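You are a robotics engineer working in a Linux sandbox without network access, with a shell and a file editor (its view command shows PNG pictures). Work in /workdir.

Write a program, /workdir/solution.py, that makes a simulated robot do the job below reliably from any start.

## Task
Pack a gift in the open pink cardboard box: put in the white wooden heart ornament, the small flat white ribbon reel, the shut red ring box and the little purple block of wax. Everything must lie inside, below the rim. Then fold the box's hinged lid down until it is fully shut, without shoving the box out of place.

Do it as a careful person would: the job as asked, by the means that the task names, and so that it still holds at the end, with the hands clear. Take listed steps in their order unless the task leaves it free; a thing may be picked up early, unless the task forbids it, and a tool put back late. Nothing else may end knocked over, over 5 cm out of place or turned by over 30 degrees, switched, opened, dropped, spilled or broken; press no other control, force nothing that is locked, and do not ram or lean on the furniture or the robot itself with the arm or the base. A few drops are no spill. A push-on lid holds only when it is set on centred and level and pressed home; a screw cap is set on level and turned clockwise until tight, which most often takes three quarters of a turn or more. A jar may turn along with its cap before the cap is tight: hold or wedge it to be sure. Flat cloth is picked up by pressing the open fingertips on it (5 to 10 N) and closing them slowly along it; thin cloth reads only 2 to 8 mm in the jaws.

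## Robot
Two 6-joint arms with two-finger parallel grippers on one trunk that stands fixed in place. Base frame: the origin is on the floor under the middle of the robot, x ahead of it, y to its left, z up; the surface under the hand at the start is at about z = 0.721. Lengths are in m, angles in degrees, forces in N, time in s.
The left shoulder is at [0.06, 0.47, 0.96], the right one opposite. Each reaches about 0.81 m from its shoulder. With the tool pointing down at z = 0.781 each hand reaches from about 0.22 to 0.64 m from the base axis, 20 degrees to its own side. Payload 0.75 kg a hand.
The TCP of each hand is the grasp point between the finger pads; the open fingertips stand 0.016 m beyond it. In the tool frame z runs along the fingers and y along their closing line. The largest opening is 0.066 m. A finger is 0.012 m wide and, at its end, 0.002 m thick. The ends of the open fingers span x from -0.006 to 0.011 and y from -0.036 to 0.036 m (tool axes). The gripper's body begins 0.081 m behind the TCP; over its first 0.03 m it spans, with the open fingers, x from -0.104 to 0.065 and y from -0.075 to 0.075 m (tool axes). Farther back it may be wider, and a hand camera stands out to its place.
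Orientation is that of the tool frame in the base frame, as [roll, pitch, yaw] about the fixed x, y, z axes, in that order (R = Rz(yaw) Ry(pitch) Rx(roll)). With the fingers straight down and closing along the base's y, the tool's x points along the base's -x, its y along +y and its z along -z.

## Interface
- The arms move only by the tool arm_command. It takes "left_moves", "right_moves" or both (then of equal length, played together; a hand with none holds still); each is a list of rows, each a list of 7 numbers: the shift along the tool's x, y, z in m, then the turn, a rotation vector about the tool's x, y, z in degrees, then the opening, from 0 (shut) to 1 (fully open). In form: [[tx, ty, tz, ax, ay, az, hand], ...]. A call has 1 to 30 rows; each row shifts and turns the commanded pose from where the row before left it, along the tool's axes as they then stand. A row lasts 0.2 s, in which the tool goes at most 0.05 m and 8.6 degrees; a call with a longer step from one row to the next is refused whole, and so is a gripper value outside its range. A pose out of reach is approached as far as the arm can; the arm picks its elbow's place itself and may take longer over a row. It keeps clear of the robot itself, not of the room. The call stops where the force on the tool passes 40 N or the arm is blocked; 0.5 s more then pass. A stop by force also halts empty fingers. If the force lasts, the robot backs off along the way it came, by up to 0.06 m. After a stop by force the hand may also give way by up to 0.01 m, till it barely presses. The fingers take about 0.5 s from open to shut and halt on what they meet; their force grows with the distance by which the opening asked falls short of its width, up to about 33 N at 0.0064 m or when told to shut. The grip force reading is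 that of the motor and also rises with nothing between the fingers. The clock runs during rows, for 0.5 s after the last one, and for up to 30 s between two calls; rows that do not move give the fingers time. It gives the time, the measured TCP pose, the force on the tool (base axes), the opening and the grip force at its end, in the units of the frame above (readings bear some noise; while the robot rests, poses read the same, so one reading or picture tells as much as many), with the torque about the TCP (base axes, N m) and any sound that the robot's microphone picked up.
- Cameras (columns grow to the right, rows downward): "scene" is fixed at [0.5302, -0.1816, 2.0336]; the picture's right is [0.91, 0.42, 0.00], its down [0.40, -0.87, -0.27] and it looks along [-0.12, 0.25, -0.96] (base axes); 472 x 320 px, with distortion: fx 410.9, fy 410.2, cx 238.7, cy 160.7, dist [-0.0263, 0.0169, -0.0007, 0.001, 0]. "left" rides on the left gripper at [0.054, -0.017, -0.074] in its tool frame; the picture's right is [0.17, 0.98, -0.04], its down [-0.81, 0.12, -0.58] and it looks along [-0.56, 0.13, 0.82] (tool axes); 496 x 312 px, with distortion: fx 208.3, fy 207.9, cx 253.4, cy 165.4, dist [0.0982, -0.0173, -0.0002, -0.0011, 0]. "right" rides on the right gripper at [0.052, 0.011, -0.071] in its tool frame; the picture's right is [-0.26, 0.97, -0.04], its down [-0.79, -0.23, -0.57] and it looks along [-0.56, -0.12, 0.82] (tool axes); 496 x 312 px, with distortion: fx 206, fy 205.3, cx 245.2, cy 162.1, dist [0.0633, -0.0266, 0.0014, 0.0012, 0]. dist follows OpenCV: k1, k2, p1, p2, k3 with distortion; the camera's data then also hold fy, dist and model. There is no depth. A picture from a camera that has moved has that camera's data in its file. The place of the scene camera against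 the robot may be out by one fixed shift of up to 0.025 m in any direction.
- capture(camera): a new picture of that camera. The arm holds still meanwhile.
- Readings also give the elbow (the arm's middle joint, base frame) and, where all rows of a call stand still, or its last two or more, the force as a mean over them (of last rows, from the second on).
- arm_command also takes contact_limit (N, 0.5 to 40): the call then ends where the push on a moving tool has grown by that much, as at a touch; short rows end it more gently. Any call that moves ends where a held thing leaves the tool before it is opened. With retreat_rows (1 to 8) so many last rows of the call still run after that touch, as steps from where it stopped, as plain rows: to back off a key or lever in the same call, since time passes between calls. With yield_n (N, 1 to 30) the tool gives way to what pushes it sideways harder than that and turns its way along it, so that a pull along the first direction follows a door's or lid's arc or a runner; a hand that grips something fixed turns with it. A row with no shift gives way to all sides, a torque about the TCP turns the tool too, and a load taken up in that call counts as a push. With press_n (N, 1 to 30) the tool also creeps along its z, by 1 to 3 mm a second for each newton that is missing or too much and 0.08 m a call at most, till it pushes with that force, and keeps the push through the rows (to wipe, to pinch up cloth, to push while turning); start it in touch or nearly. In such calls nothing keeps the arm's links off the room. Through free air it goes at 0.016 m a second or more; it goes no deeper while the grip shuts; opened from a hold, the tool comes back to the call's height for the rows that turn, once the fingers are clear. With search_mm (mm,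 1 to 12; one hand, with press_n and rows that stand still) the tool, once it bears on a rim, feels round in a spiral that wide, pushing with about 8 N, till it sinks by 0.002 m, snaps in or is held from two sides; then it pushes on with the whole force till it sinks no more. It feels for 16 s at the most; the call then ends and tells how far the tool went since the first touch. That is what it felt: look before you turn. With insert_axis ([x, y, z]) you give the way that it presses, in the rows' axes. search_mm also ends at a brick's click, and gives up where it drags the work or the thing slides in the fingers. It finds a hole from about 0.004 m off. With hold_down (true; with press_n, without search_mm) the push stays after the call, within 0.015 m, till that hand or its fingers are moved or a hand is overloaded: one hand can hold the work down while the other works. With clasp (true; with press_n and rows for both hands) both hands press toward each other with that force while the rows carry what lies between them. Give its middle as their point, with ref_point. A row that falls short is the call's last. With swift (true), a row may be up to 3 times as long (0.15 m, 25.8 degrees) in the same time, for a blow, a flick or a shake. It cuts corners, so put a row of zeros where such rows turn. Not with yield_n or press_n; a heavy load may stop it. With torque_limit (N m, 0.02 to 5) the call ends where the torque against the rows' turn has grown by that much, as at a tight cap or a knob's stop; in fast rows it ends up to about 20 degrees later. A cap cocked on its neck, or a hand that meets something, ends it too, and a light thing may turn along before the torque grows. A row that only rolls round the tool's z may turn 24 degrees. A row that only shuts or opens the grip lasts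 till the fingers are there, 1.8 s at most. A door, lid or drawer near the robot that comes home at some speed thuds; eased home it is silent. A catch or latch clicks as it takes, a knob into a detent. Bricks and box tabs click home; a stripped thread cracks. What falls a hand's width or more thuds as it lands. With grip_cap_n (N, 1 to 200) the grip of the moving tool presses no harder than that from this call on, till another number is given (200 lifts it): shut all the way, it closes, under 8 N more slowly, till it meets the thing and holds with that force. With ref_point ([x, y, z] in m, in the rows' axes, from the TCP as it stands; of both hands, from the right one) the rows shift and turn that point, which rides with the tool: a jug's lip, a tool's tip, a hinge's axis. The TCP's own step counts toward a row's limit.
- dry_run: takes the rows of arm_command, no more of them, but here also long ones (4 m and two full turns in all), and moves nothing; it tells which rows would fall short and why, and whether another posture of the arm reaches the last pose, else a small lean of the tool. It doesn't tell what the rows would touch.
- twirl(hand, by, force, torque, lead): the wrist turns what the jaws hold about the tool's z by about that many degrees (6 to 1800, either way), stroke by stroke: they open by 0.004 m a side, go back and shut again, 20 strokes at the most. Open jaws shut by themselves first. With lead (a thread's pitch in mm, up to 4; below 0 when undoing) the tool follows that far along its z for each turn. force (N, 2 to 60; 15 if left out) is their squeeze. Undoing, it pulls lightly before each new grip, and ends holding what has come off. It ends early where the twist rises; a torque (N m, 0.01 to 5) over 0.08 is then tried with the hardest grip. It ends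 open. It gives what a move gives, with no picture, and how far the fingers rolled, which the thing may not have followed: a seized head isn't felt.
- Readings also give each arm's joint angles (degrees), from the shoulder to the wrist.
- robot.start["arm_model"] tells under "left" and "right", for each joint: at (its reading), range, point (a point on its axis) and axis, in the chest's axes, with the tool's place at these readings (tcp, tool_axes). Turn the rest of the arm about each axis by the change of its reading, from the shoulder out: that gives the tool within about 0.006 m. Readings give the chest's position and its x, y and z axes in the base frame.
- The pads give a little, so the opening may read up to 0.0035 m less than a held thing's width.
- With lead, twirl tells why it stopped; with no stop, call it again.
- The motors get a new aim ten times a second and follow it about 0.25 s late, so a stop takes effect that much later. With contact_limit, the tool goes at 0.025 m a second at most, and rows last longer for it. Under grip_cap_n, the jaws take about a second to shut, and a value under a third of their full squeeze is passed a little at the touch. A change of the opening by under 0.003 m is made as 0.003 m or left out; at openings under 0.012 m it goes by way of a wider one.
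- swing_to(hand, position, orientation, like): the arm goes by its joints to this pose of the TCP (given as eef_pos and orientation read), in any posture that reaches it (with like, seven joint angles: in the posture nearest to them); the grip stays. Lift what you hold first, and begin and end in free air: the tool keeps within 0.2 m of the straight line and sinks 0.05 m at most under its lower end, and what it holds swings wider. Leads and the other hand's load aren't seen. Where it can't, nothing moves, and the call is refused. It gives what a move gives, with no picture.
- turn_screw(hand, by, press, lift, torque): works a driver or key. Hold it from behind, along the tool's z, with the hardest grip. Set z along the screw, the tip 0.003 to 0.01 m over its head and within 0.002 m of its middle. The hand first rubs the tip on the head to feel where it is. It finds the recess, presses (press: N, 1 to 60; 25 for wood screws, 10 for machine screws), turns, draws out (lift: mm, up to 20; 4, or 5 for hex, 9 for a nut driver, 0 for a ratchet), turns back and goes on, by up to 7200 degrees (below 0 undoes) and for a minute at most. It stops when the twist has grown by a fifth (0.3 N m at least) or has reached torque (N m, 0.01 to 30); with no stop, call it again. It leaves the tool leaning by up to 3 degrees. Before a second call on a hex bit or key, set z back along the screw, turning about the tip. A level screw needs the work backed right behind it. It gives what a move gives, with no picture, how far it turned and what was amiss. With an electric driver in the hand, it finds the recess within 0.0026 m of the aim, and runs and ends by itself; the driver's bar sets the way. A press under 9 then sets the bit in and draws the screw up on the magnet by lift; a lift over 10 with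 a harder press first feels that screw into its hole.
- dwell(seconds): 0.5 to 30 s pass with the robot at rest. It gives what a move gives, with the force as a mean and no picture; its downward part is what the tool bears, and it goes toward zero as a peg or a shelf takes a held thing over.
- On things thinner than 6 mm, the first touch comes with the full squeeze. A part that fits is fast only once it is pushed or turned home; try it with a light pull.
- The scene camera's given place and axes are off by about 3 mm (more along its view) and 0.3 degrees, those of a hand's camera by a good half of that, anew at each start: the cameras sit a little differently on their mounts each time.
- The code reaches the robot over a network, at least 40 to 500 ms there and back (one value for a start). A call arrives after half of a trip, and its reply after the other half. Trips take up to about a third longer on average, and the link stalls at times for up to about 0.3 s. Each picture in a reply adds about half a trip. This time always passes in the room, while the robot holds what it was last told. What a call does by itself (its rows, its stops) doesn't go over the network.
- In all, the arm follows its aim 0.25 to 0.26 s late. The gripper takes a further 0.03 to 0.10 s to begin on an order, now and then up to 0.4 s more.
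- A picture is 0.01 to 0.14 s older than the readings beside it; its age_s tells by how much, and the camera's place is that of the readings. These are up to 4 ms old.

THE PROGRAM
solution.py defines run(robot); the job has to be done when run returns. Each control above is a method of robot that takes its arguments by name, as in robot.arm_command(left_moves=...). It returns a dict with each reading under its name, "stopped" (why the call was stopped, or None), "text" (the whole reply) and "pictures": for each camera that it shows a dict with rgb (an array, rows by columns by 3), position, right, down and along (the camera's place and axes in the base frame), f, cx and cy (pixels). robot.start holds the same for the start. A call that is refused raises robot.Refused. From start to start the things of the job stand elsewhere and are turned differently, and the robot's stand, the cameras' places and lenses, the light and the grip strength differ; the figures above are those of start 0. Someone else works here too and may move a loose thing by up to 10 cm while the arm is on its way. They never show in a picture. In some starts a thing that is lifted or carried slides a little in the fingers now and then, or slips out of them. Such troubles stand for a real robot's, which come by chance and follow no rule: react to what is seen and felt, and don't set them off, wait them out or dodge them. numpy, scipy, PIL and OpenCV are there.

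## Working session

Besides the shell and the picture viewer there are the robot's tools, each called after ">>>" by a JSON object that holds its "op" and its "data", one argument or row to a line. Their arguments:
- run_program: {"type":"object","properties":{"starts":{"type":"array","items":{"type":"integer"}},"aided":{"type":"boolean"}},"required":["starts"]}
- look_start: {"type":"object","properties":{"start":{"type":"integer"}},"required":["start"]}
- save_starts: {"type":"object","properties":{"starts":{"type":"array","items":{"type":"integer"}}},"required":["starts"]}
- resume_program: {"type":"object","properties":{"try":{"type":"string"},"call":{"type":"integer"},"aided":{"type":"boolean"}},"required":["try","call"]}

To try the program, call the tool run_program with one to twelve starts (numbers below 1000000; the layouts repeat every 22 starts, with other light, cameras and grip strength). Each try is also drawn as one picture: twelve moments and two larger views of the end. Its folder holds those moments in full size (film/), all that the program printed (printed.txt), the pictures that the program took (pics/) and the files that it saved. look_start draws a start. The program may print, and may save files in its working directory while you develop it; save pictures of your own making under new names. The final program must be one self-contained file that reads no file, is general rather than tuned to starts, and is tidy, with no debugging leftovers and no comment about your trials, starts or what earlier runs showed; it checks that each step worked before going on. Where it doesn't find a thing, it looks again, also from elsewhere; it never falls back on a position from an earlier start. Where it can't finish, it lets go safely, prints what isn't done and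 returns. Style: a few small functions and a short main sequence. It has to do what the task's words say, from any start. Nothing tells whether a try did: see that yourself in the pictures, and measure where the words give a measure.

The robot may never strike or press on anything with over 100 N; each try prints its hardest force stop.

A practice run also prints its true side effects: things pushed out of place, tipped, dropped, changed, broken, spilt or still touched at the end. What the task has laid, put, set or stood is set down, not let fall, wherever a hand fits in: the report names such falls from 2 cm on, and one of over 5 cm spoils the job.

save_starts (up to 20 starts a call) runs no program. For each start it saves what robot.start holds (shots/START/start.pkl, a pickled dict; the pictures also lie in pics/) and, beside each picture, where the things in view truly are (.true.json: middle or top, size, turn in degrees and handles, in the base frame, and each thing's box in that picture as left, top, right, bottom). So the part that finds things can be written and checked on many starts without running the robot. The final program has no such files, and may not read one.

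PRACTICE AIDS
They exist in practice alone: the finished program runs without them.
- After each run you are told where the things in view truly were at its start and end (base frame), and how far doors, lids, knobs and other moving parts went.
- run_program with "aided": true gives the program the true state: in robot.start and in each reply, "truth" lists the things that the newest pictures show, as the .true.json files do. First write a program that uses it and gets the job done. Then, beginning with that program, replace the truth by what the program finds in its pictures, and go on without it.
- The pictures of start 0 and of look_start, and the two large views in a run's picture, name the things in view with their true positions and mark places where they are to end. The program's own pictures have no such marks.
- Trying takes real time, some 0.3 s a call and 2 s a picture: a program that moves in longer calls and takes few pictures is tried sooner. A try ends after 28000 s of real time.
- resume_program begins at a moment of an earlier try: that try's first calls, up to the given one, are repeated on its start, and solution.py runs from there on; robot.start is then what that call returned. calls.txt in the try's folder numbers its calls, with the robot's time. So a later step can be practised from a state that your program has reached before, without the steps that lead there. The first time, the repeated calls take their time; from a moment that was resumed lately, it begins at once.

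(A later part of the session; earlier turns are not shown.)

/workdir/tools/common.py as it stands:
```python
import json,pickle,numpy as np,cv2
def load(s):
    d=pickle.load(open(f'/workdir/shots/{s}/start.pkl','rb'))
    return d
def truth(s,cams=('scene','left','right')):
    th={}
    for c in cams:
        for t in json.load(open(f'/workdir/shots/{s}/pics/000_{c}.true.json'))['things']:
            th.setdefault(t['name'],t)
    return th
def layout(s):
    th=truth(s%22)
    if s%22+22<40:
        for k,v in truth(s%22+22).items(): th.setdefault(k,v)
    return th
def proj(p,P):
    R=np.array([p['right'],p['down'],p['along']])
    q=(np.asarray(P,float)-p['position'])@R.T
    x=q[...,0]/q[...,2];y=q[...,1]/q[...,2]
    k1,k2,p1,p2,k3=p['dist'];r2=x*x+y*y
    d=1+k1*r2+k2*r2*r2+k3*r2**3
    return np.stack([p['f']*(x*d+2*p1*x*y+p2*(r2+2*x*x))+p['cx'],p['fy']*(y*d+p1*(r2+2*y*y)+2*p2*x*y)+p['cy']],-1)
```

```bash
cd /workdir && cat src/d_plan.py src/e_path.py dev/spy.py
```

```text
# ---------------------------------------------------------------- planning

LIMITS = np.array([(-120, -90, 25, -115, 14, -168), (120, 68.5, 165, 115, 121, 168)]) * DEG
SOFTNESS = np.array([5, 1, 4, 12, 5, 5]) * DEG
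HOME = {side: np.array([sign * 5, -30, 92, 0, 108, 0]) * DEG for side, sign in (("left", 1), ("right", -1))}
DOWN = np.diag([-1.0, 1.0, -1.0])
PAD = np.array([0.004, 0.0, 0.016])
RISE, LET_GO, RELAY = 0.125, 0.012, 1.0
SLACK = {"heart": 0.0, "reel": 0.005, "ring box": 0.003, "wax": 0.005}
TILTS = np.array([0, 10, 20, 30, 40, 48, -10, -20, -30, -40]) * DEG
Stop = namedtuple("Stop", "cost index pose away")
Placing = namedtuple("Placing", "cost side tilt grasp spot pick")
Transfer = namedtuple("Transfer", "cost side lie grasp pick place")


def opening_for(lie, play=0.022):
    return min(FULL, lie.grip + play)


def hand_spheres(side, opening, load=()):
    """Rows of x, y, z, radius in the tool frame; the fingers and the points of the load come first."""
    finger = ((0.004, 0.001, 0.011, 0.006), (0.004, 0.004, -0.002, 0.009), (0.004, 0.007, -0.018, 0.012),
              (0.004, 0.01, -0.036, 0.017), (-0.008, 0.014, -0.058, 0.017), (0.016, 0.014, -0.058, 0.017))
    camera = -0.015 if side == "left" else 0.015
    rows = [(*point, 0.002) for point in load]
    rows += [(x, sign * (opening / 2 + y), z, r) for x, y, z, r in finger for sign in (-1, 1)]
    rows += [(x, y, -0.094, 0.014) for x in (-0.013, 0.013) for y in np.linspace(-0.063, 0.063, 6)]
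    rows += [(0.052, camera, -0.074, 0.016), (0.038, camera, -0.09, 0.014), (-0.055, 0, -0.115, 0.025), (-0.085, 0, -0.115, 0.03)]
    return np.array(rows + [(0, 0, z, 0.038) for z in (-0.125, -0.16, -0.2)])


def load_points(lie, grasp):
    """A sparse outline of a held gift, in the tool frame."""
    points = EDGES[lie.name].middle
    _, first = np.unique(np.floor(points / 0.024 + 0.5), axis=0, return_index=True)
    return apply(np.linalg.inv(grasp), np.vstack([points[first], extremes(lie)]))


def extremes(lie):
    """The corners of a gift that stand out farthest to the sides."""
    corners = np.vstack(SOLIDS[lie.name])
    return corners[np.unique(np.argmax(apply(lie.frame, corners) @ turn(2, np.arange(8) * np.pi / 4)[..., 0].T, 0))]


def arm_spheres(side, q, spheres):
    T, bend = forward(side, q), elbow(side, q)[..., None, :]
    wrist = (T[..., :3, 3] - HAND * T[..., :3, 2])[..., None, :]
    links = [bend + (wrist - bend) * np.linspace(0, 0.85, 6)[:, None], bend + (SHOULDER[side] - bend) * 0.3]
    return np.concatenate([apply(T, spheres[:, :3])] + links, -2), np.r_[spheres[:, 3], np.full(7, 0.04)]


def touching(gap, scale):
    """A cost that is near 0 with room to spare, 1 at a touch and far more beyond it."""
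    return np.exp(-gap / scale) + 20 * (gap < 0.001)


def hazard(world, side, q, spheres, without=(), wide=False):
    """The cost of how near postures come to the table, the robot's stand, the known bodies and the clutter.
    A wide berth also keeps out of the box."""
    centres, radii = arm_spheres(side, q, spheres)
    above, scale = centres[..., 2] - world.table, 0.012 if wide else 0.005
    gap = np.minimum(above + 0.03 * (radii < 0.0125), distance(centres, STAND))
    for name in set(world.known) - set(without):
        for block in [SOLIDS[name][0][[0, -1]]] if wide and name == "box" else BLOCKS[name]:
            gap = np.minimum(gap, distance(centres, (world.pose(name), *np.array(block))) + SLACK.get(name, 0) * (name in world.packed))
    room = world.room[(*cell(centres), np.clip(np.rint(above / CELL).astype(int), 0, LEVELS - 1))]
    return touching((gap - radii).min(-1), scale) + 0.5 * np.exp(-(room - radii).min(-1) / (scale + 0.007))


def strain(q):
    """The cost of postures near the joints' limits."""
    margin = np.minimum(q - LIMITS[0], LIMITS[1] - q) / SOFTNESS
    cost = 0.4 * np.exp(-np.maximum(margin, 0)).sum(-1) + 0.01 * (q[..., 3] ** 2 + q[..., 5] ** 2)
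    return np.where(margin.min(-1) > 0, cost, np.inf)


def pose_costs(world, side, poses, spheres, without=(), extra=0.0, wide=False):
    q = inverse(side, poses)
    cost = strain(q) + extra
    cost[cost < 5] += chunked(lambda part: hazard(world, side, part, spheres, without, wide), q[cost < 5], 500)
    return cost


def best_stop(world, side, poses, spheres, without, extra):
    """The safest of many low tool poses, with the straight way up from it."""
    cost = pose_costs(world, side, poses, spheres, without, extra)
    best = np.argsort(cost)[:60]
    ways = UP + (-poses[best, :3, 2] - UP)[:, None] * np.array([0, 0.5, 1])[:, None]
    ways *= RISE / ways[..., 2:]
    line = shifted(poses[best, None, None], ways[:, :, None] * np.linspace(0.15, 1, 6)[:, None])
    along = pose_costs(world, side, line, spheres, without)
    total = cost[best, None] + 0.5 * along.max(2) + 0.3 * along[..., -1] + np.array([0, 0.005, 0.01])
    i, way = np.unravel_index(np.argmin(total), total.shape)
    return Stop(total[i, way], best[i], poses[best[i]], ways[i, way])


def grasps(lie, tilt, lean=0.0):
    """Tool poses in a gift's own frame: tilted about the closing line, and leant out of the faces' plane."""
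    R = turn(2, np.arange(lie.sides) * 2 * np.pi / lie.sides) @ turn(0, lean) @ turn(1, -tilt) @ DOWN
    depth = (0.005 - 0.0055 * abs(np.sin(tilt))) / np.cos(tilt)
    return np.linalg.inv(lie.frame) @ frame(R, apply(lie.frame, lie.level * UP) + R[:, :, 2] * depth - R @ PAD)


def tilt_cost(tilt):
    return 0.15 * tilt ** 2


def best_pick(world, side, lie, tilt):
    leans = np.array([0, -10, 10, -20, 20] if lie is LIES["heart"][0] else [0]) * DEG
    options = np.concatenate([grasps(lie, tilt, lean) for lean in leans])
    stop = best_stop(world, side, rigid(world.pose(lie.name)) @ options, hand_spheres(side, opening_for(lie)),
                     [lie.name], np.repeat(8 * leans ** 2, lie.sides) + tilt_cost(tilt))
    return stop, grasps(lie, tilt)[stop.index % lie.sides]


def carrying(side, lie, grasp):
    return hand_spheres(side, opening_for(lie, LET_GO), load_points(lie, grasp))


def box_spots(world, lie):
    """Poses for a gift in the box, some a little over its floor, with the cost of that."""
    drops = (0,) if lie.height > 1.2 * lie.grip else (0, 0.007, 0.014)
    x, y, yaw, drop = grid(np.linspace(-0.12, 0.12, 21), np.linspace(-0.06, 0.06, 11), np.arange(24) * 15 * DEG, drops).T
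    local = frame(turn(2, yaw), np.c_[x, y, CARD + drop]) @ lie.frame
    fits = (np.abs(apply(local, extremes(lie))[..., :2]) < np.array([LENGTH, WIDTH]) / 2 - CARD - 0.007).all((1, 2))
    return rigid(world.pose("box")) @ local[fits], 2000 * drop[fits] ** 2


def placings(world, lie, relay):
    """The cheapest ways to have a gift in either hand and set it in the box, spread over the box's floor."""
    spots, extra = box_spots(world, lie)
    found = []
    for side in SHOULDER:
        for tilt in TILTS:
            pick, grasp = best_pick(world, side, lie, tilt)
            getting = min(pick.cost, relay + tilt_cost(tilt) + 0.3 * (tilt < 0))
            if getting < 4:
                cost = pose_costs(world, side, spots @ grasp, carrying(side, lie, grasp), [lie.name], extra + getting)
                found += [Placing(cost[i], side, tilt, grasp, spots[i], pick if getting == pick.cost else None)
                          for i in np.argsort(cost)[:400] if cost[i] < 10]
    kinds = {}
    for p in sorted(found, key=lambda p: p.cost):
        heading = np.arctan2(*(p.spot @ p.grasp)[:2, 1]) % np.pi
        kinds.setdefault((*np.rint(p.spot[:2, 3] / 0.012), p.side, int(heading / (np.pi / 6))), p)
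    return list(kinds.values())[:300]


def crowding(name, placed, later, placings):
    """For each way to place a gift and each way to place a later one: how much the first is in the way."""
    spheres = {}
    for p in placings:
        spheres.setdefault((p.side, p.tilt), carrying(p.side, later, p.grasp))
    points = np.array([apply(p.spot @ p.grasp, spheres[p.side, p.tilt][:, :3]) for p in placings])
    radii = spheres[p.side, p.tilt][:, 3]
    gap = np.array([np.min([distance(points, (p.spot, *np.array(block))) - radii for block in BLOCKS[name]], (0, 2)) for p in placed])
    return touching(gap + SLACK[name], 0.005)


def best_placing(world, lies, relay):
    """How to place the first of these gifts so that there is room for the others, too."""
    options = [placings(world, lie, RELAY if i else relay) for i, lie in enumerate(lies)]
    chosen, total = np.zeros((1, 0), int), np.zeros(1)
    for k, (lie, ways) in enumerate(zip(lies, options)):
        if not ways:
            break
        cost = total[:, None] + [p.cost for p in ways]
        for j in range(k):
            cost = cost + crowding(lies[j].name, options[j], lie, ways)[chosen[:, j]]
        before, way = np.unravel_index(np.argsort(cost, None)[:8000], cost.shape)
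        chosen, total = np.c_[chosen[before], way], cost[before, way]
    return options[0][chosen[0, 0]] if options[0] else None


def table_spots(world, lie):
    """Poses for a gift on free table, with the cost of being near its edge or other things."""
    xy = grid(np.arange(0.2, 0.8, 0.02), np.arange(-0.4, 0.4, 0.02))
    points = np.c_[xy, np.full(len(xy), world.table + 0.01)]
    free = np.min([world.inland(xy), world.room[(*cell(xy), 1)]] +
                  [distance(points, block) for block in world.blocks([lie.name])], 0) - SIZE[lie.name][0] / 2
    keep = (free > 0.012) & ~world.in_box(points)
    spots = frame(turn(2, np.arange(24) * 15 * DEG), points[keep, None] - 0.01 * UP) @ lie.frame
    return spots.reshape(-1, 4, 4), np.repeat(0.5 * np.exp(-free[keep] / 0.02), 24)


def relay_spots(world, lie, side, tilt):
    """Poses on free table from which this arm could take a gift at this tilt, and what that would cost."""
    spots, extra = table_spots(world, lie)
    options = grasps(lie, tilt)[:None if lie.period else 1]
    cost = pose_costs(world, side, spots[:, None] @ options, hand_spheres(side, opening_for(lie)), [lie.name]).min(1)
    return spots, extra + (cost if lie.period else np.repeat(cost.reshape(-1, 24).min(1), 24))


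def plan_transfer(world, names, relay):
    """The next move of the first of these gifts: into the box, or to where the better placed arm can take it."""
    lies = [world.handling(name) for name in names]
    lie, way = lies[0], best_placing(world, lies, relay)
    if way is None:
        return None
    if way.pick is not None:
        nudges = RNG.normal(size=(200, 3)) * (0.003, 0.003, 4 * DEG) * (np.arange(200) > 0)[:, None]
        spots = frame(turn(2, nudges[:, 2]) @ way.spot[:3, :3], way.spot[:3, 3] + nudges * (1, 1, 0))
        extra, choices = 15 * norm(nudges[:, :2]), [(way.side, way.pick, way.grasp)]
    else:
        spots, extra = relay_spots(world, lie, way.side, way.tilt)
        choices = [(side, *best_pick(world, side, lie, tilt)) for side in SHOULDER for tilt in TILTS]
    best = None
    for side, pick, grasp in sorted(choices, key=lambda choice: choice[1].cost):
        if len(spots) and pick.cost < (best.cost if best else 10):
            place = best_stop(world, side, spots @ grasp, carrying(side, lie, grasp), [lie.name], extra)
            if pick.cost + place.cost < (best.cost if best else 10):
                best = Transfer(pick.cost + place.cost, side, lie, grasp, pick, place)
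    return best


def route(world, side, start, goal, spheres, laden):
    """A smooth path of postures that keeps clear of everything, and keeps a load level, low and over free table."""
    t = np.linspace(0, 1, 101)[:, None]
    curve = np.hstack([(1 - t) ** 3, 3 * t * (1 - t) ** 2, 3 * t ** 2 * (1 - t), t ** 3])

    def cost(controls):
        q = curve[2::3] @ controls
        poses, risk = forward(side, q), hazard(world, side, q, spheres, world.packed, True) + np.minimum(strain(q), 100)
        tcp, height = poses[..., :3, 3], poses[..., 2, 3] - world.table
        if laden:
            astray = np.minimum(world.inland(tcp), world.room[(*cell(tcp), 1)]) < 0.03
            manner = 2 * height + 0.4 * astray + 2 * (1 - poses[..., 2, :3] @ forward(side, goal)[2, :3])
        else:
            manner = 4 * np.maximum(0.3 - height, 0) * norm(tcp[:, -1] - tcp[:, 0])[:, None]
        length = 0.3 * norm(np.diff(tcp, axis=1)) + 0.05 * norm(np.diff(q, axis=1))
        return risk.max(1) + (risk + manner).mean(1) + length.sum(1)

    even = np.linspace(start, goal, 4)
    folded = np.c_[np.array([start, start, goal, goal])[:, 0], np.tile(HOME[side][1:5], (4, 1)), even[:, 5]]
    folds = np.linspace(0, 1.3, 6)
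    trials = even + grid([0], folds, folds, [0])[..., None] * (folded - even)
    for width in (25, 15, 12, 9, 6, 4):
        best = trials[np.argsort(chunked(cost, trials, 15))[:4]]
        nudges = RNG.normal(size=(4, 20, 4, 6)) * width * DEG * np.array([0, 1, 1, 0])[:, None]
        trials = np.r_[best, (best[:, None] + nudges).reshape(-1, 4, 6)]
    path = curve @ trials[np.argmin(chunked(cost, trials, 15))]
    risk = hazard(world, side, path, spheres, world.packed, True)
    DEBUG("route", risk[0], risk.max(), risk[-1])
    return path if risk.max() < max(risk[0], risk[-1], 0.5) + 0.2 else None


def in_sight(world, view, camera, points, reach, without=()):
    """0 to 1: how well a picture like this view would show each point from this pose of its camera."""
    shown = view.at(view.open, view.pixels(apply(np.linalg.inv(camera), points))) > 0
    shown &= first_hit(camera[:3, 3], points, world.blocks(without)) > 0.98
    return shown * np.minimum(reach / norm(points - camera[:3, 3]), 1) ** 2


def viewpoint(world, view, start, points, worth, reach, without=()):
    """A safe posture from which a hand's camera sees as much of the points' worth as it can, from about this far."""
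    side, count = view.camera, 4000
    spin, slant, roll, aside, pitch = RNG.uniform((-180, 0, -180, -25, -27), (180, 50, 180, 25, -5), (count, 5)).T * DEG
    R = turn(2, spin) @ turn(0, np.pi + slant) @ turn(2, roll)
    aims = points[RNG.choice(len(points), count, p=worth / worth.sum())]
    cameras = frame(R @ turn(1, aside) @ turn(0, pitch), aims - R[:, :, 2] * reach * RNG.uniform(0.8, 1.3, (count, 1)))
    poses = cameras @ np.linalg.inv(view.mount)
    q = inverse(side, poses)
    cost = pose_costs(world, side, poses, hand_spheres(side, FULL), extra=0.03 * norm(q - start), wide=True)
    best = [i for i in np.argsort(cost)[:250] if cost[i] < 0.5]
    if not best:
        return start
    seen = np.array([in_sight(world, view, cameras[i], points, reach, without) @ worth for i in best])
    return q[best[np.argmin(cost[best] - seen / max(seen.max(), 1e-9))]]


TIP, TIP_RADIUS, RUN_UP = np.array([0.004, 0, 0.011]), 0.006, 12 * DEG


def on_lid(world, angles, ways, gap=0.0):
    """Tool poses with the shut fingertips on the lid's back. A way is: how far out on the shut lid, how much farther
    per radian, how far aside, the tool's yaw, tilt and spin, and the share of the lid's turn that it follows."""
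    out, slide, aside, yaw, tilt, spin, along = np.moveaxis(ways, -1, 0)
    box = rigid(world.pose("box"))
    spot = np.stack(np.broadcast_arrays(out + slide * np.minimum(angles, world.lid), aside, CARD + TIP_RADIUS + gap), -1)
    tip = apply(box @ frame(turn(1, -angles), HINGE), spot[..., None, :])[..., 0, :]
    R = box[:3, :3] @ turn(1, -along * angles) @ turn(2, yaw) @ turn(1, tilt) @ turn(2, spin) @ DOWN
    return frame(R, tip - R @ TIP)


def plan_stroke(world, end):
    """The arm and the way that push the lid farthest toward this angle, and the lid's angles from first to last."""
    angles, strokes = np.r_[world.lid + RUN_UP, np.linspace(world.lid, end, int(abs(world.lid - end) / (9 * DEG)) + 2)], []
    ways = RNG.uniform((0.15, 0.015, -0.07, -np.pi, 0, -np.pi, 0), (0.275, 0.08, 0.07, np.pi, 100 * DEG, np.pi, 0.8), (60000, 7))
    weakness = 5 * (0.275 - ways[:, 0]) + 2 * abs(ways[:, 2]) + 0.05 * ways[:, 4]
    ways[:, 0] -= ways[:, 1] * world.lid
    for side in SHOULDER:
        cost, before = weakness, inverse(side, on_lid(world, angles[0], ways))
        for count, angle in enumerate(angles, 1):
            q = inverse(side, shifted(on_lid(world, angle, ways), -0.015 * UP))
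            jump, before = abs(q - before).max(1) > 40 * DEG, q
            extra = np.where(jump | (cost > 2.5), np.inf, strain(q))
            cost = cost + 2 / len(angles) * pose_costs(world.with_lid(min(angle, world.lid)), side, on_lid(world, angle, ways, 0.012),
                                                       hand_spheres(side, 0)[4:], extra=extra, wide=True)
            if count > 2 and cost.min() < 2.5:
                strokes.append((cost.min() + 2 * angle, side, ways[np.argmin(cost)], angles[:count]))
    if not strokes:
        raise Trouble("no way to reach the lid")
    return min(strokes, key=lambda stroke: stroke[0])[1:]




# ---- development only
import pickle, time, traceback
np.set_printoptions(precision=2, suppress=True, linewidth=220)
NOTES, SPY = [], [None]
def DEBUG(*a):
    NOTES.append(f'[{len(SPY[0].log)-1}] ' + ' '.join(f'{x:.3g}' if isinstance(x, float) else str(x) for x in a))
class Spy:
    def __init__(s, robot):
        s.robot, s.start, s.Refused, s.log, s.seen = robot, robot.start, robot.Refused, [('start', {}, robot.start)], []
    def __getattr__(s, name):
        def call(**kw):
            r = getattr(s.robot, name)(**kw); s.log.append((name, kw, r))
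            extra = [l for l in r.get('text', '').split('\n') if l and not l.startswith(('t:', 'left_', 'right_', 'chest', 'stops so far', 'stopped in')) and 'joints allow' not in l] if name != 'capture' else []
            if extra or r.get('stopped'): DEBUG('ROBOT', r.get('stopped'), extra)
            if name == 'capture': r['pictures'][kw['camera']]['i'] = len(s.log) - 1
            news = []
            for t in r.get('truth', []):
                if t['name'] in ('heart ornament', 'ribbon reel', 'ring box', 'wax melt', 'shoe box', 'shoe box lid'):
                    now = np.array([t['now']] if 'now' in t else [*np.array(t['centre']) * 1e3, t['yaw'], t['tilt']]).round().astype(int)
                    if abs(now - s.truth.get(t['name'], -999)).max() > 1:
                        s.truth[t['name']] = now; news.append(t['name'].replace('shoe box lid', 'lid').replace('shoe ', '')[:4] + ' ' + ' '.join(map(str, now)))
            if news: DEBUG('TRUE', '; '.join(news))
            return r
        return call
    truth = {}
_init, _observe, _run, _print = View.__init__, observe, run, print
def _init2(s, picture, *a):
    _init(s, picture, *a); s.i = picture.get('i')
View.__init__ = _init2
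def print(*a): DEBUG('PRINT', *a); _print(*a)
def observe(world, view):
    state = lambda: {k: pickle.loads(pickle.dumps(v)) for k, v in {**world.__dict__, 'lie': {n: tuple(l) for n, l in world.lie.items()}}.items() if k != 'room'}
    before = state(); m = _observe(world, view)
    if view.i == len(SPY[0].log) - 1:
        SPY[0].seen.append((view.i, before, state(), m, np.packbits(view.open)))
        DEBUG('see', view.camera[0], ' '.join(f'{n[:4]}:{v:.2f}' for n, v in m.items()), f"lid {world.x[1] / DEG:.1f}")
    return m
def run(robot):
    spy = SPY[0] = Spy(robot); t = time.process_time()
    try: _run(spy)
    except Exception: print(traceback.format_exc()[-600:])
    DEBUG('cpu', time.process_time() - t)
    pickle.dump(spy.log, open('log.pkl', 'wb')); pickle.dump(spy.seen, open('seen.pkl', 'wb')); open('notes.txt', 'w').write('\n'.join(NOTES) + '\n')
```

```bash
cd /workdir && cat tools/lib.py tools/ed.py /tmp/v3.py; ls runs | tail -20; cut -c1-170 runs/015_start0/notes.txt | head -150
```

```text
import sys,glob,pickle,os,time; sys.path.insert(0,'/workdir/tools')
from common import load,truth,layout
for f in sorted(glob.glob('/workdir/src/[a-z]_*.py')): exec(compile(open(f).read(),f,'exec'))
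np.set_printoptions(precision=2,suppress=True,linewidth=220)
TRUE={'heart':'heart ornament','reel':'ribbon reel','ring box':'ring box','wax':'wax melt'}
def true_world(th,tight=True):
    w=World();b=th['shoe box'];l=th['shoe box lid']
    w.x[SLOT['table']]=b['foot_top_z'][0];w.x[SLOT['lid']]=l['now']*DEG
    f=np.array(b['centre'])-l['pivot'];yaw=(b['yaw']+90)*DEG
    if np.cos(yaw)*f[0]+np.sin(yaw)*f[1]<0: yaw+=np.pi
    w.x[SLOT['box']]=[*b['centre'][:2],yaw,0];w.known=['box','lid']
    for n,t in TRUE.items():
        if t in th: w.x[SLOT[n]]=[*th[t]['centre'][:2],th[t]['yaw']*DEG,0];w.known.append(n)
    if tight:
        d=np.diag(w.cov).copy()
        for n in('box',)+GIFTS: d[SLOT[n]]=np.array([4e-4,4e-4,.3*DEG,.003])**2
        d[SLOT['table']]=4e-4**2;d[SLOT['lid']]=(.2*DEG)**2;w.cov=np.diag(d)
    return w
def draw(w,view,names,x=None,z=2,col=(0,255,0),im=None):
    x=w.x if x is None else x
    if im is None:
        im=np.clip(view.rgb[:,:,::-1]*190*(.6+.4*view.open[...,None]),0,255).astype(np.uint8);im=cv2.resize(im,None,fx=z,fy=z,interpolation=cv2.INTER_CUBIC)
    for n in names:
        l,inw,_=visible(w,view,n,x)
        for u,d in zip(project(w,view,n,l,x),inw):
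            c=tuple(int(k) for k in (u+.5)*z*16-8);cv2.circle(im,c,12,col,-1,cv2.LINE_AA,4)
    return im
def sheet(ims,cols,out='/workdir/view/a.png'):
    H=max(i.shape[0] for i in ims);W=max(i.shape[1] for i in ims);M=np.zeros(((len(ims)+cols-1)//cols*H,cols*W,3),np.uint8)
    for k,i in enumerate(ims): M[k//cols*H:k//cols*H+i.shape[0],k%cols*W:k%cols*W+i.shape[1]]=i
    cv2.imwrite(out,M)
def label(im,t): cv2.putText(im,str(t),(5,20),0,.6,(0,255,255),2);return im
def logged(run,tags=None):
    s=int(run.split('start')[1]);log=pickle.load(open(f'/workdir/runs/{run}/log.pkl','rb'));st=load(s);out=[]
    for c in SHOULDER:
        mount=np.linalg.inv(read_pose(st,c))@camera_pose(st['pictures'][c])
        es=[(i,tag,r['pictures'][c]) for i,(tag,cc,r) in enumerate(log) if cc==c and (tags is None or tag in tags)]
        if not es: continue
        white=np.median([white_point(p['rgb']) for _,_,p in es],0)
        for i,tag,p in es:
            v=View(p,white,c,mount,log[i-1][2][c+'_grip_width']);v.tag=tag;v.move=log[i-2][2];out.append(v)
    return s,out
def readlog(run): return pickle.load(open(f'/workdir/runs/{run}/log.pkl','rb'))
def moves(run):
    log=readlog(run);aim={s:read_pose(log[0][2],s) for s in SHOULDER}
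    for i,(name,kw,r) in enumerate(log):
        if name!='arm_command': continue
        side='left' if 'left_moves' in kw else 'right';A=[aim[side]]
        for row in kw[side+'_moves']: A.append(A[-1]@frame(Rotation.from_rotvec(row[3:6],degrees=True).as_matrix(),row[:3]))
        aim[side]=read_pose(r,side) if r['stopped'] else A[-1]
        yield i,side,np.array(A),r
def logviews(run):
    """views as the program saw them: list of (index, View)"""
    log=readlog(run);st=log[0][2];wh={};out=[];last=st
    for i,(name,kw,r) in enumerate(log):
        if name=='arm_command': last=r
        if name!='capture': continue
        c=kw['camera'];p=r['pictures'][c];W=wh.setdefault(c,[])
        W.append(white_point(p['rgb']) if len(W)<4 else np.median(W[:4],0))
        mount=np.linalg.inv(read_pose(st,c))@camera_pose(st['pictures'][c]) if c!='scene' else None
        v=View(p,W[-1],c,mount,last[c+'_grip_width'] if c!='scene' else 0);v.i=i;v.width=last.get(c+'_grip_width');out.append(v)
    return out
def run_truth(run):
    s=int(run.split('start')[1]);return true_world(layout(s))
def err(w,tw,n):
    e=w.x[SLOT[n]]-tw.x[SLOT[n]];per={'box':2*np.pi,'heart':np.pi,'reel':1e-9}.get(n,np.pi/2)
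    return f'{e[0]*1e3:4.1f} {e[1]*1e3:4.1f} {((e[2]+per/2)%per-per/2)/DEG:4.1f}'

def DEBUG(*a): pass
def restore(d):
    w=World();w.__dict__.update(d);w.lie={n:next(l for l in LIES[n] if np.allclose(l.frame[:3,:3],t[1][:3,:3])) for n,t in w.lie.items()};return w
def edit(p,*pairs):
    s=open(p).read()
    for a,b in zip(pairs[::2],pairs[1::2]):
        assert s.count(a)==1,(p,a,s.count(a))
        s=s.replace(a,b)
    open(p,'w').write(s)
def between(p,a,b,new):
    s=open(p).read();i=s.index(a);j=s.index(b,i+1) if b else len(s);open(p,'w').write(s[:i]+new+s[j:])
A,B,C,D,E,F,G=['/workdir/src/'+n+'.py' for n in('a_kin','b_world','c_see','d_plan','e_path','f_arm','g_task')]
exec(open('/workdir/tools/lib.py').read())
# usage: RUN idx idx ... : overlays of the estimate after each view
run=sys.argv[1];want=[int(a) for a in sys.argv[2:] if a.isdigit()];z=float(([a[2:] for a in sys.argv if a.startswith('z=')]+['1.3'])[0])
seen={s[0]:s for s in pickle.load(open(f'/workdir/runs/{run}/seen.pkl','rb'))}
ims=[]
for v in logviews(run):
    if v.i in want:
        if v.i in seen:
            w=restore(seen[v.i][2]);v.open=np.unpackbits(seen[v.i][4])[:v.open.size].reshape(v.open.shape)
            ims.append(label(draw(w,v,[] if 'raw' in sys.argv else w.known,z=z),v.i))
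        else: ims.append(label(draw(World(),v,[],z=z),v.i))
sheet(ims,int(1400/z/496) or 1)
011_start1
011_start2
011_start3
011_start4
011_start6
011_start7
011_start8
012_start0
013_start0
014_start0
014_start3
014_start6
014_start8
015_start0
015_start3
015_start6
015_start8
fake_start0
fake_start3
fake_start8
[1] TRUE hear 322 -46 763 -33 0; box 645 192 769 164 0; ribb 294 62 728 72 0; ring 426 257 731 92 0; wax  308 285 728 -173 0; lid 98
[3] locate box [0.65 0.21 1.3 ] [3.6]
[3] locate wax [ 0.31  0.3  -0.04] [1.7, 1.3]
[3] locate ring box [0.43 0.27 0.05] [2.9, 2.0]
[3] see s box:0.75 lid:0.31 wax:0.78 ring:0.87 lid 100.0
[3] route 0.00259 0.00742 0.00742
[5] see l box:0.68 lid:0.77 ring:0.82 fing:0.72 lid 100.0
[5] route 0.0126 0.0126 0.00601
[7] see l box:0.74 lid:0.59 wax:0.77 fing:0.69 lid 99.0
[7] route 0.00602 0.00602 0.00259
[9] see l box:0.73 lid:0.71 wax:0.74 ring:0.82 fing:0.66 lid 99.0
[9] route 0.00259 0.109 0.109
[11] see l box:0.73 lid:0.21 fing:0.74 lid 98.9
[11] route 0.179 0.179 0.00259
[12] route 0.00259 0.0292 0.0292
[14] see r box:0.72 lid:0.58 wax:0.78 ring:0.86 fing:0.78 lid 98.8
[14] route 0.0341 0.0341 0.00601
[16] see r box:0.72 lid:0.77 ring:0.88 fing:0.70 lid 98.7
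[16] route 0.00601 0.0102 0.0102
[18] see r box:0.74 fing:0.58 lid 98.7
[18] route 0.0102 0.0128 0.0128
[20] see r box:0.77 lid:0.08 wax:0.78 ring:0.86 fing:0.83 lid 98.7
[20] see r box:0.77 lid:0.08 wax:0.78 ring:0.86 fing:0.83 lid 98.7
[20] locate wax [0.31 0.29 0.14] [11.0, 6.6]
[20] locate ring box [0.43 0.26 0.03] [17.0, 8.5]
[20] locate reel [ 0.29  0.06 -0.19] [8.4, 3.9]
[20] locate heart [ 0.32 -0.05  2.57] [11.3, 0.8, 2.9]
[20] plan heart left 0.0842 0.119 30
[20] route 0.000205 0.00426 1.49e-07
[21] route 9.15e-11 0.00819 0.00819
[24] see l box:0.68 hear:0.89 fing:0.80 lid 98.7
[24] strayed? heart [ 1.41 -0.96 -0.33] 6.07 4.23
[27] see l box:0.70 hear:0.65 lid 98.6
[27] strayed? heart [ 2.84 -1.1  -0.99] 5.04 3.07
[30] at grip [ 0.1  -0.63 -0.53]
[31] grip heart 0.0171 33
[32] TRUE hear 321 -46 884 -33 1
[33] route 0.0166 0.086 0.086
[34] TRUE hear 626 130 884 -47 0
[36] see l box:0.78 lid 98.6
[37] TRUE hear 627 129 875 -46 1
[39] TRUE hear 646 108 782 -46 0
[40] TRUE hear 649 106 767 -46 0
[41] at place [ 1.85 -0.63  5.25] 0.0171
[43] route 0.0117 0.0135 0.0135
[45] see l box:0.77 lid:0.73 hear:0.58 fing:0.73 lid 98.6
[45] route 0.0138 0.0138 0.0138
[47] see l box:0.78 hear:0.58 fing:0.72 lid 98.6
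[47] route 0.0121 0.0121 0.00226
[49] see l box:0.75 lid:0.71 hear:0.74 fing:0.72 lid 98.4
[49] plan reel left 0.18 0.185 40
[49] route 0.00399 0.0128 0.000759
[51] strayed? box [ 1.63 -0.23  0.38] 4.63 3.86
[52] see l reel:0.71 fing:0.33 lid 98.4
[53] TRUE ribb 328 0 728 72 0
[54] strayed? box [ 1.73 -0.03  0.29] 4.67 3.73
[55] see l reel:0.12 fing:0.37 lid 98.4
[55] PRINT Trouble: the reel is not where it was
[56] route 0.00064 0.00064 8.9e-11
[58] locate box [0.64 0.19 1.3 ] [4.5]
[58] locate wax [ 0.31  0.29 -0.  ] [1.7, 1.3]
[58] locate ring box [0.42 0.26 0.07] [2.9, 2.0]
[58] see s lid:0.36 box:0.75 hear:0.72 wax:0.79 ring:0.88 lid 98.5
[58] route 9.04e-11 1.26e-05 1.26e-05
[60] see l lid:0.65 box:0.73 wax:0.78 ring:0.89 fing:0.52 lid 98.5
[60] route 1.23e-05 0.00454 1.48e-05
[62] see l lid:0.41 box:0.72 hear:0.49 fing:0.77 lid 98.4
[62] route 2.16e-05 2.16e-05 1.81e-05
[64] see l lid:0.71 box:0.68 hear:0.68 wax:0.77 ring:0.85 fing:0.75 lid 98.4
[64] route 1.8e-05 9.62e-05 9.62e-05
[66] see l lid:0.65 box:0.72 hear:0.55 fing:0.84 lid 98.3
[66] route 0.000101 0.000101 8.9e-11
[67] route 1.49e-07 8.03e-06 8.03e-06
[69] see r lid:0.66 box:0.74 fing:0.76 lid 98.4
[69] route 8.07e-06 3.11e-05 8.8e-06
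[71] see r fing:0.76 lid 98.4
[71] route 8.8e-06 0.000107 0.000107
[73] see r lid:0.60 box:0.76 wax:0.78 ring:0.89 fing:0.62 lid 98.4
[73] route 0.000101 0.00763 0.000637
[75] see r lid:0.03 box:0.78 hear:0.70 wax:0.80 ring:0.89 fing:0.87 lid 98.4
[75] see r lid:0.03 box:0.78 hear:0.68 wax:0.80 ring:0.89 fing:0.87 lid 98.4
[75] locate wax [0.3  0.29 0.12] [9.7, 3.7]
[75] locate ring box [0.42 0.26 0.02] [15.2, 7.5]
[75] locate reel [ 0.33  0.   -0.03] [9.6, 2.2]
[75] plan reel left 0.163 0.188 40
[75] route 0.00055 0.00517 2e-07
[76] route 8.86e-11 0.0105 0.0105
[79] see l reel:0.44 fing:0.36 lid 98.4
[82] see l reel:0.65 fing:0.47 lid 98.4
[85] at grip [-0.88 -0.62 -0.01]
[86] TRUE ribb 330 -1 728 73 0
[86] grip reel 0.0543 12.3
[87] TRUE ribb 329 2 850 77 1
[88] route 0.011 0.0764 0.0764
[89] TRUE ribb 680 182 857 168 1
[91] see l box:0.79 hear:0.76 lid 98.4
[92] TRUE ribb 685 184 846 168 1
[93] TRUE ribb 682 182 849 168 0
[94] TRUE ribb 681 183 840 168 1
[95] TRUE ribb 682 182 752 168 0
[96] TRUE ribb 683 183 732 168 0
[96] at place [0.96 0.47 1.77] 0.054
[98] route 0.0447 0.0447 0.00674
[100] see l box:0.75 hear:0.78 reel:0.79 fing:0.70 lid 98.4
[100] plan ring box left 0.0874 0.147 20
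[100] route 0.00695 0.00695 0.000241
[103] see l lid:0.63 box:0.66 ring:0.86 reel:0.93 fing:0.75 lid 98.4
[106] see l box:0.50 ring:0.74 fing:0.80 lid 98.4
[110] at grip [-0.02  0.3   0.56]
[111] grip ring box 0.0473 18.8
[112] TRUE ring 424 258 852 91 1
[113] route 8.83e-05 0.0594 0.0594
[114] TRUE ring 674 259 855 179 0
[116] see l box:0.76 reel:0.80 lid 98.4
[117] TRUE ring 671 260 838 179 2
[118] TRUE ring 679 257 859 179 1
[119] TRUE ring 676 257 845 179 0
[120] TRUE ring 675 259 754 179 0
[121] TRUE ring 675 259 735 179 0
[122] TRUE ring 678 258 735 179 0
[122] at place [ 2.29 -0.48  2.4 ] 0.0473
[124] route 0.0445 0.0445 0.00115
[126] see l box:0.77 hear:0.77 reel:0.77 ring:0.63 fing:0.69 lid 98.4
[126] route 0.000604 0.00336 0.00336
[128] see l box:0.75 hear:0.61 reel:0.83 ring:0.52 fing:0.61 lid 98.4
[128] route 0.00539 0.00631 0.00384
[130] see l box:0.77 hear:0.32 reel:0.80 ring:0.59 fing:0.73 lid 98.4
[130] locate ring box [0.68 0.26 0.06] [3.7, 3.2]
[130] plan wax left 0.0174 0.291 10
[130] route 0.00473 0.00473 6.82e-05
[133] see l box:0.71 wax:0.79 fing:0.85 lid 98.4
[136] see l wax:0.78 lid 98.4
[140] at grip [-1.87  0.78  0.23]
[141] TRUE wax  309 287 728 -174 0
[141] grip wax 0.0232 12.7
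[142] TRUE wax  308 285 851 -173 0
[143] route 0.00011 0.0418 0.0323
[144] TRUE wax  498 202 838 51 10
[145] TRUE wax  624 211 855 -1 2
[147] see l box:0.76 hear:0.73 reel:0.92 ring:0.77 lid 98.4
[148] TRUE wax  621 210 843 -1 3
[149] TRUE wax  624 212 849 0 2
[150] TRUE wax  625 210 753 0 2
[151] TRUE wax  625 212 734 0 2
[151] at place [-0.02  0.01  0.24] 0.0232
[152] TRUE wax  625 212 732 0 0
[153] route 0.0232 0.0232 0.00223
[155] see l lid:0.69 box:0.75 hear:0.77 reel:0.75 ring:0.60 wax:0.66 fing:0.65 lid 98.4
[155] route 0.00255 0.00344 0.00344
[157] see l lid:0.77 box:0.76 hear:0.76 reel:0.81 ring:0.70 wax:0.68 fing:0.62 lid 98.4
```

```bash
cd /workdir && grep -v route runs/015_start0/notes.txt | cut -c1-150 | tail -n 22; echo; echo ==== 3;  grep -v route runs/015_start3/notes.txt | cut -c1-150 | grep -B8 -A2 Trouble; grep -v route runs/015_start3/notes.txt | cut -c1-150 | sed -n '/gauge/,$p'
```

```text
[147] see l box:0.76 hear:0.73 reel:0.92 ring:0.77 lid 98.4
[148] TRUE wax  621 210 843 -1 3
[149] TRUE wax  624 212 849 0 2
[150] TRUE wax  625 210 753 0 2
[151] TRUE wax  625 212 734 0 2
[151] at place [-0.02  0.01  0.24] 0.0232
[152] TRUE wax  625 212 732 0 0
[155] see l lid:0.69 box:0.75 hear:0.77 reel:0.75 ring:0.60 wax:0.66 fing:0.65 lid 98.4
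[157] see l lid:0.77 box:0.76 hear:0.76 reel:0.81 ring:0.70 wax:0.68 fing:0.62 lid 98.4
[159] see l lid:0.67 box:0.75 hear:0.70 reel:0.77 ring:0.59 wax:0.65 fing:0.61 lid 98.3
[159] locate wax [ 0.62  0.21 -0.03] [5.9, 2.1]
[161] see l lid:0.74 box:0.74 hear:0.68 reel:0.83 wax:0.69 fing:0.69 lid 98.2
[163] see l lid:0.77 box:0.77 hear:0.68 reel:0.80 ring:0.61 wax:0.70 fing:0.76 lid 98.2
[165] see l box:0.74 hear:0.69 reel:0.79 ring:0.57 wax:0.70 fing:0.74 lid 98.2
[167] see l box:0.77 hear:0.68 reel:0.78 ring:0.60 wax:0.65 fing:0.71 lid 98.2
[169] see l box:0.75 hear:0.86 reel:0.77 ring:0.51 fing:0.68 lid 98.1
[169] locate ring box [0.68 0.26 0.  ] [4.0, -0.3]
[171] see l box:0.75 hear:0.76 reel:0.79 wax:0.70 ring:0.62 fing:0.59 lid 98.1
[173] gauge 0
[173] see s lid:0.67 box:0.68 lid -1.9
[175] see l lid:0.42 box:0.59 fing:0.82 lid -2.7
[176] cpu 96.3

==== 3
[47] see r box:0.80 lid:0.80 hear:0.77 fing:0.72 lid 104.7
[47] plan reel left 0.087 0.0805 30
[50] strayed? box [ 0.81 -0.7   0.14] 8.58 7.89
[51] see l reel:0.89 fing:0.57 lid 104.7
[51] strayed? reel [-0.18 -0.13  6.9 ] 5.2 4.28
[52] TRUE ribb 305 -173 719 -6 0
[53] strayed? box [ 0.61 -0.95  0.14] 8.44 7.82
[54] see l reel:0.20 fing:0.80 lid 104.7
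[54] PRINT Trouble: the reel is not where it was
[57] locate box [0.56 0.03 2.28] [8.5]
[57] locate wax [0.28 0.14 0.92] [1.5, 1.2]
[176] gauge 105
[176] see s lid:0.73 box:0.80 hear:0.83 reel:0.94 ring:0.73 wax:0.67 lid 104.8
[178] see l lid:0.78 box:0.77 hear:0.72 reel:0.71 ring:0.64 wax:0.67 fing:0.86 lid 104.8
[178] stroke right [ 0.22  0.02  0.07  1.28  0.82 -0.99  0.35] [116.79   7.  ]
[183] TRUE lid 88
[183] lid 89.3 [ 2.11 -0.71 -1.85] [13.6, 5.6, -0.8]
[184] TRUE lid 62
[184] lid 61.9 [-0.15 -0.9   3.29] [-3.5, -5.1, 1.4]
[185] TRUE lid 3
[185] lid 34.4 [-1.6 -0.7 -0.4] [3.3, 4.0, 6.1]
[186] lid 7 [-0.65 -2.06 -4.28] [-6.6, -12.8, 4.7]
[190] strayed? box [ 0.56 -1.07 -0.37] 6.99 6.26
[190] gauge 3
[190] see s lid:0.75 box:0.77 lid 3.2
[192] see l lid:0.78 box:0.64 fing:0.89 lid 3.4
[192] stroke left [ 0.27  0.03 -0.   -1.86  0.01 -0.24  0.05] [15.39  0.  ]
[195] strayed? box [ 0.23 -1.7   0.11] 3.81 3.29
[196] lid 0 [ 4.02 -2.99  7.09] [8.5, -6.4, 11.4]
[197] press 122 [7.2, -6.4, 13.0]
[198] press 122 [8.5, -7.8, 14.2]
[199] TRUE lid 1
[199] press 121 [6.3, -6.1, 12.8]
[200] TRUE box 567 24 760 -140 0; ring 538 79 726 70 0
[200] press 120 [3.4, -4.7, 14.9]
[201] TRUE hear 595 -44 758 40 0
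[201] press 120 [2.3, -2.4, 13.2]
[202] TRUE wax  481 57 723 -140 0
[202] press 118 [3.9, -4.1, 14.3]
[203] press 118 [3.0, -1.8, 14.2]
[204] ROBOT None ['heard: click']
[204] press 116 [5.0, -4.4, 14.9]
[205] press 115 [2.1, -1.6, 15.2]
[209] strayed? box [ 1.74 -1.36  0.17] 9.07 7.65
[209] gauge 0
[209] see s lid:0.75 box:0.77 lid 0.1
[211] see l lid:0.55 box:0.70 fing:0.87 lid 0.4
[212] cpu 98.8
```

```bash
cd /workdir && grep -v -e route -e 'see r' runs/015_start6/notes.txt | cut -c1-130 | grep -B9 -A1 Trouble
```

```text
[5] see l box:0.75 lid:0.81 ring:0.79 fing:0.74 lid 97.6
[7] see l box:0.75 lid:0.71 ring:0.82 wax:0.75 fing:0.62 lid 97.7
[9] see l box:0.76 lid:0.65 ring:0.72 wax:0.75 fing:0.60 lid 97.7
[11] see l box:0.80 lid:0.57 ring:0.78 fing:0.75 lid 97.8
[20] locate wax [ 0.59 -0.17  0.81] [9.7, 6.1]
[20] locate ring box [ 0.43 -0.06 -0.09] [19.5, 5.8]
[20] locate reel [0.41 0.03 0.15] [27.4, 5.4]
[20] locate heart [ 0.69 -0.2   0.49] [19.8, 0.5, 8.0]
[20] plan heart right 0.266 0.255 30
[32] PRINT Trouble: the fingers do not get down to the heart
[36] locate box [0.6  0.14 1.29] [9.3]
--
[67] TRUE hear 382 116 894 -120 1
[70] TRUE hear 382 117 882 -120 1
[71] TRUE hear 383 118 785 -120 1
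[72] TRUE hear 383 117 768 -120 0
[72] at place [-0.63 -0.15  2.1 ] 0.017
[76] plan heart left 0.0431 0.0339 10
[79] strayed? box [-2.19  0.18 -0.39] 8.44 5.84
[80] see l lid:0.79 box:0.75 ring:0.83 reel:0.69 hear:0.60 fing:0.46 lid 98.0
[80] strayed? heart [22.41 41.06  0.36] 4.77 3.01
[80] PRINT Trouble: the heart is not where it was
[82] locate box [0.6  0.15 1.29] [9.3]
--
[88] see l lid:0.62 box:0.78 fing:0.68 lid 98.0
[90] see l lid:0.65 box:0.73 ring:0.83 wax:0.74 fing:0.70 lid 98.0
[100] locate wax [ 0.59 -0.17  0.79] [7.9, 2.7]
[100] locate ring box [ 0.43 -0.06 -0.06] [16.9, 5.6]
[100] locate reel [ 0.41  0.03 -0.1 ] [28.4, 8.2]
[100] locate heart [0.38 0.12 1.06] [18.0, -0.3, 6.6]
[100] plan heart left 0.0428 0.0304 10
[105] see l lid:0.78 box:0.71 ring:0.80 reel:0.65 hear:0.67 fing:0.45 lid 98.0
[105] strayed? heart [23.35 40.55 -1.06] 5.01 2.72
[105] PRINT Trouble: the heart is not where it was
[107] locate box [0.6  0.15 1.29] [9.2]
--
[113] see l lid:0.70 box:0.73 ring:0.83 wax:0.77 fing:0.75 lid 98.0
[115] see l lid:0.79 box:0.71 fing:0.64 lid 98.0
[126] locate wax [ 0.59 -0.17  0.76] [8.2, 3.4]
[126] locate ring box [ 0.43 -0.06 -0.06] [16.3, 2.9]
[126] locate reel [0.41 0.03 0.12] [25.0, 3.6]
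[126] locate heart [0.38 0.12 1.06] [17.2, 0.2, 7.0]
[126] plan heart left 0.0429 0.0862 10
[130] see l lid:0.79 box:0.74 ring:0.81 reel:0.70 hear:0.71 fing:0.46 lid 98.0
[130] strayed? heart [22.9  41.11  0.43] 4.22 2.73
[130] PRINT Trouble: the heart is not where it was
[132] locate box [0.6  0.15 1.28] [9.2]
--
[204] strayed? box [-0.41  1.38 -0.05] 9.21 8.25
[205] see l lid:0.45 box:0.67 ring:0.70 fing:0.84 lid 98.0
[205] strayed? ring box [-1.87  0.17 -1.39] 2.23 -0.344
[209] at grip [ 0.21  0.63 -0.48]
[210] grip ring box 0.0473 19.1
[211] TRUE ring 431 -57 835 178 2
[212] strayed? box [-0.49  1.18  0.14] 9.12 8.09
[213] ROBOT stopped in row 19 (left hand): the held thing left the tool; the commanded pose is now the measured one []
[213] TRUE ring 475 169 737 103 0
[213] PRINT Trouble: the ring box slipped out of the fingers
[213] PRINT Not done: the lid is open, and these are not known to be packed: ring box, wax
```

```bash
cd /workdir && export OMP_NUM_THREADS=1; sed -n '/^\[20\] plan/,/^\[36\]/p' runs/015_start6/notes.txt | cut -c1-150;  sed -n '/^\[5[0-9]\] plan/,/^\[77\]/p' runs/015_start6/notes.txt | cut -c1-150; sed -n '/^\[19[5-9]\]/,$p' runs/015_start6/notes.txt | cut -c1-150; python3 /tmp/v3.py 015_start6 24 27 80 205 z=1.4
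```

```text
[20] plan heart right 0.266 0.255 30
[20] route 0.0433 0.0433 0.0241
[23] see r box:0.71 hear:0.89 fing:0.79 lid 98.1
[26] see r hear:0.82 lid 98.1
[32] PRINT Trouble: the fingers do not get down to the heart
[33] route 0.0119 0.0119 1.16e-10
[36] locate box [0.6  0.14 1.29] [9.3]
[53] plan heart right 0.317 0.274 30
[53] route 2.13e-06 0.0199 0.0199
[56] see r box:0.80 hear:0.83 fing:0.82 lid 98.0
[59] see r hear:0.86 lid 98.0
[63] at grip [ 0.97 -0.37 -0.9 ]
[64] grip heart 0.017 33
[65] TRUE hear 665 -214 896 -152 0
[66] route 0.0184 0.135 0.00893
[67] TRUE hear 382 116 894 -120 1
[69] see r box:0.69 lid 98.0
[70] TRUE hear 382 117 882 -120 1
[71] TRUE hear 383 118 785 -120 1
[72] TRUE hear 383 117 768 -120 0
[72] at place [-0.63 -0.15  2.1 ] 0.017
[74] route 0.00891 0.00891 0.00133
[76] see r box:0.68 hear:0.72 fing:0.39 lid 98.0
[76] plan heart left 0.0431 0.0339 10
[76] route 0.00186 0.00186 1.21e-10
[77] route 8.94e-11 0.00187 0.00187
[195] TRUE ribb 638 215 738 143 0
[195] at place [ 1.55 -0.05  2.22] 0.0538
[197] route 0.07 0.07 0.00153
[199] see l box:0.80 reel:0.86 fing:0.85 lid 98.0
[199] plan ring box left 0.253 0.169 40
[199] route 0.00082 0.0249 0.0163
[201] strayed? box [0.07 1.02 0.1 ] 9.51 8.36
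[202] see l lid:0.45 box:0.71 wax:0.77 ring:0.88 reel:0.78 fing:0.66 lid 98.0
[204] strayed? box [-0.41  1.38 -0.05] 9.21 8.25
[205] see l lid:0.45 box:0.67 ring:0.70 fing:0.84 lid 98.0
[205] strayed? ring box [-1.87  0.17 -1.39] 2.23 -0.344
[209] at grip [ 0.21  0.63 -0.48]
[210] grip ring box 0.0473 19.1
[211] TRUE ring 431 -57 835 178 2
[212] strayed? box [-0.49  1.18  0.14] 9.12 8.09
[212] route 0.0132 0.0542 0.0542
[213] ROBOT stopped in row 19 (left hand): the held thing left the tool; the commanded pose is now the measured one []
[213] TRUE ring 475 169 737 103 0
[213] PRINT Trouble: the ring box slipped out of the fingers
[213] PRINT Not done: the lid is open, and these are not known to be packed: ring box, wax
[213] route 0.000649 0.000649 8.9e-11
[215] cpu 215
```

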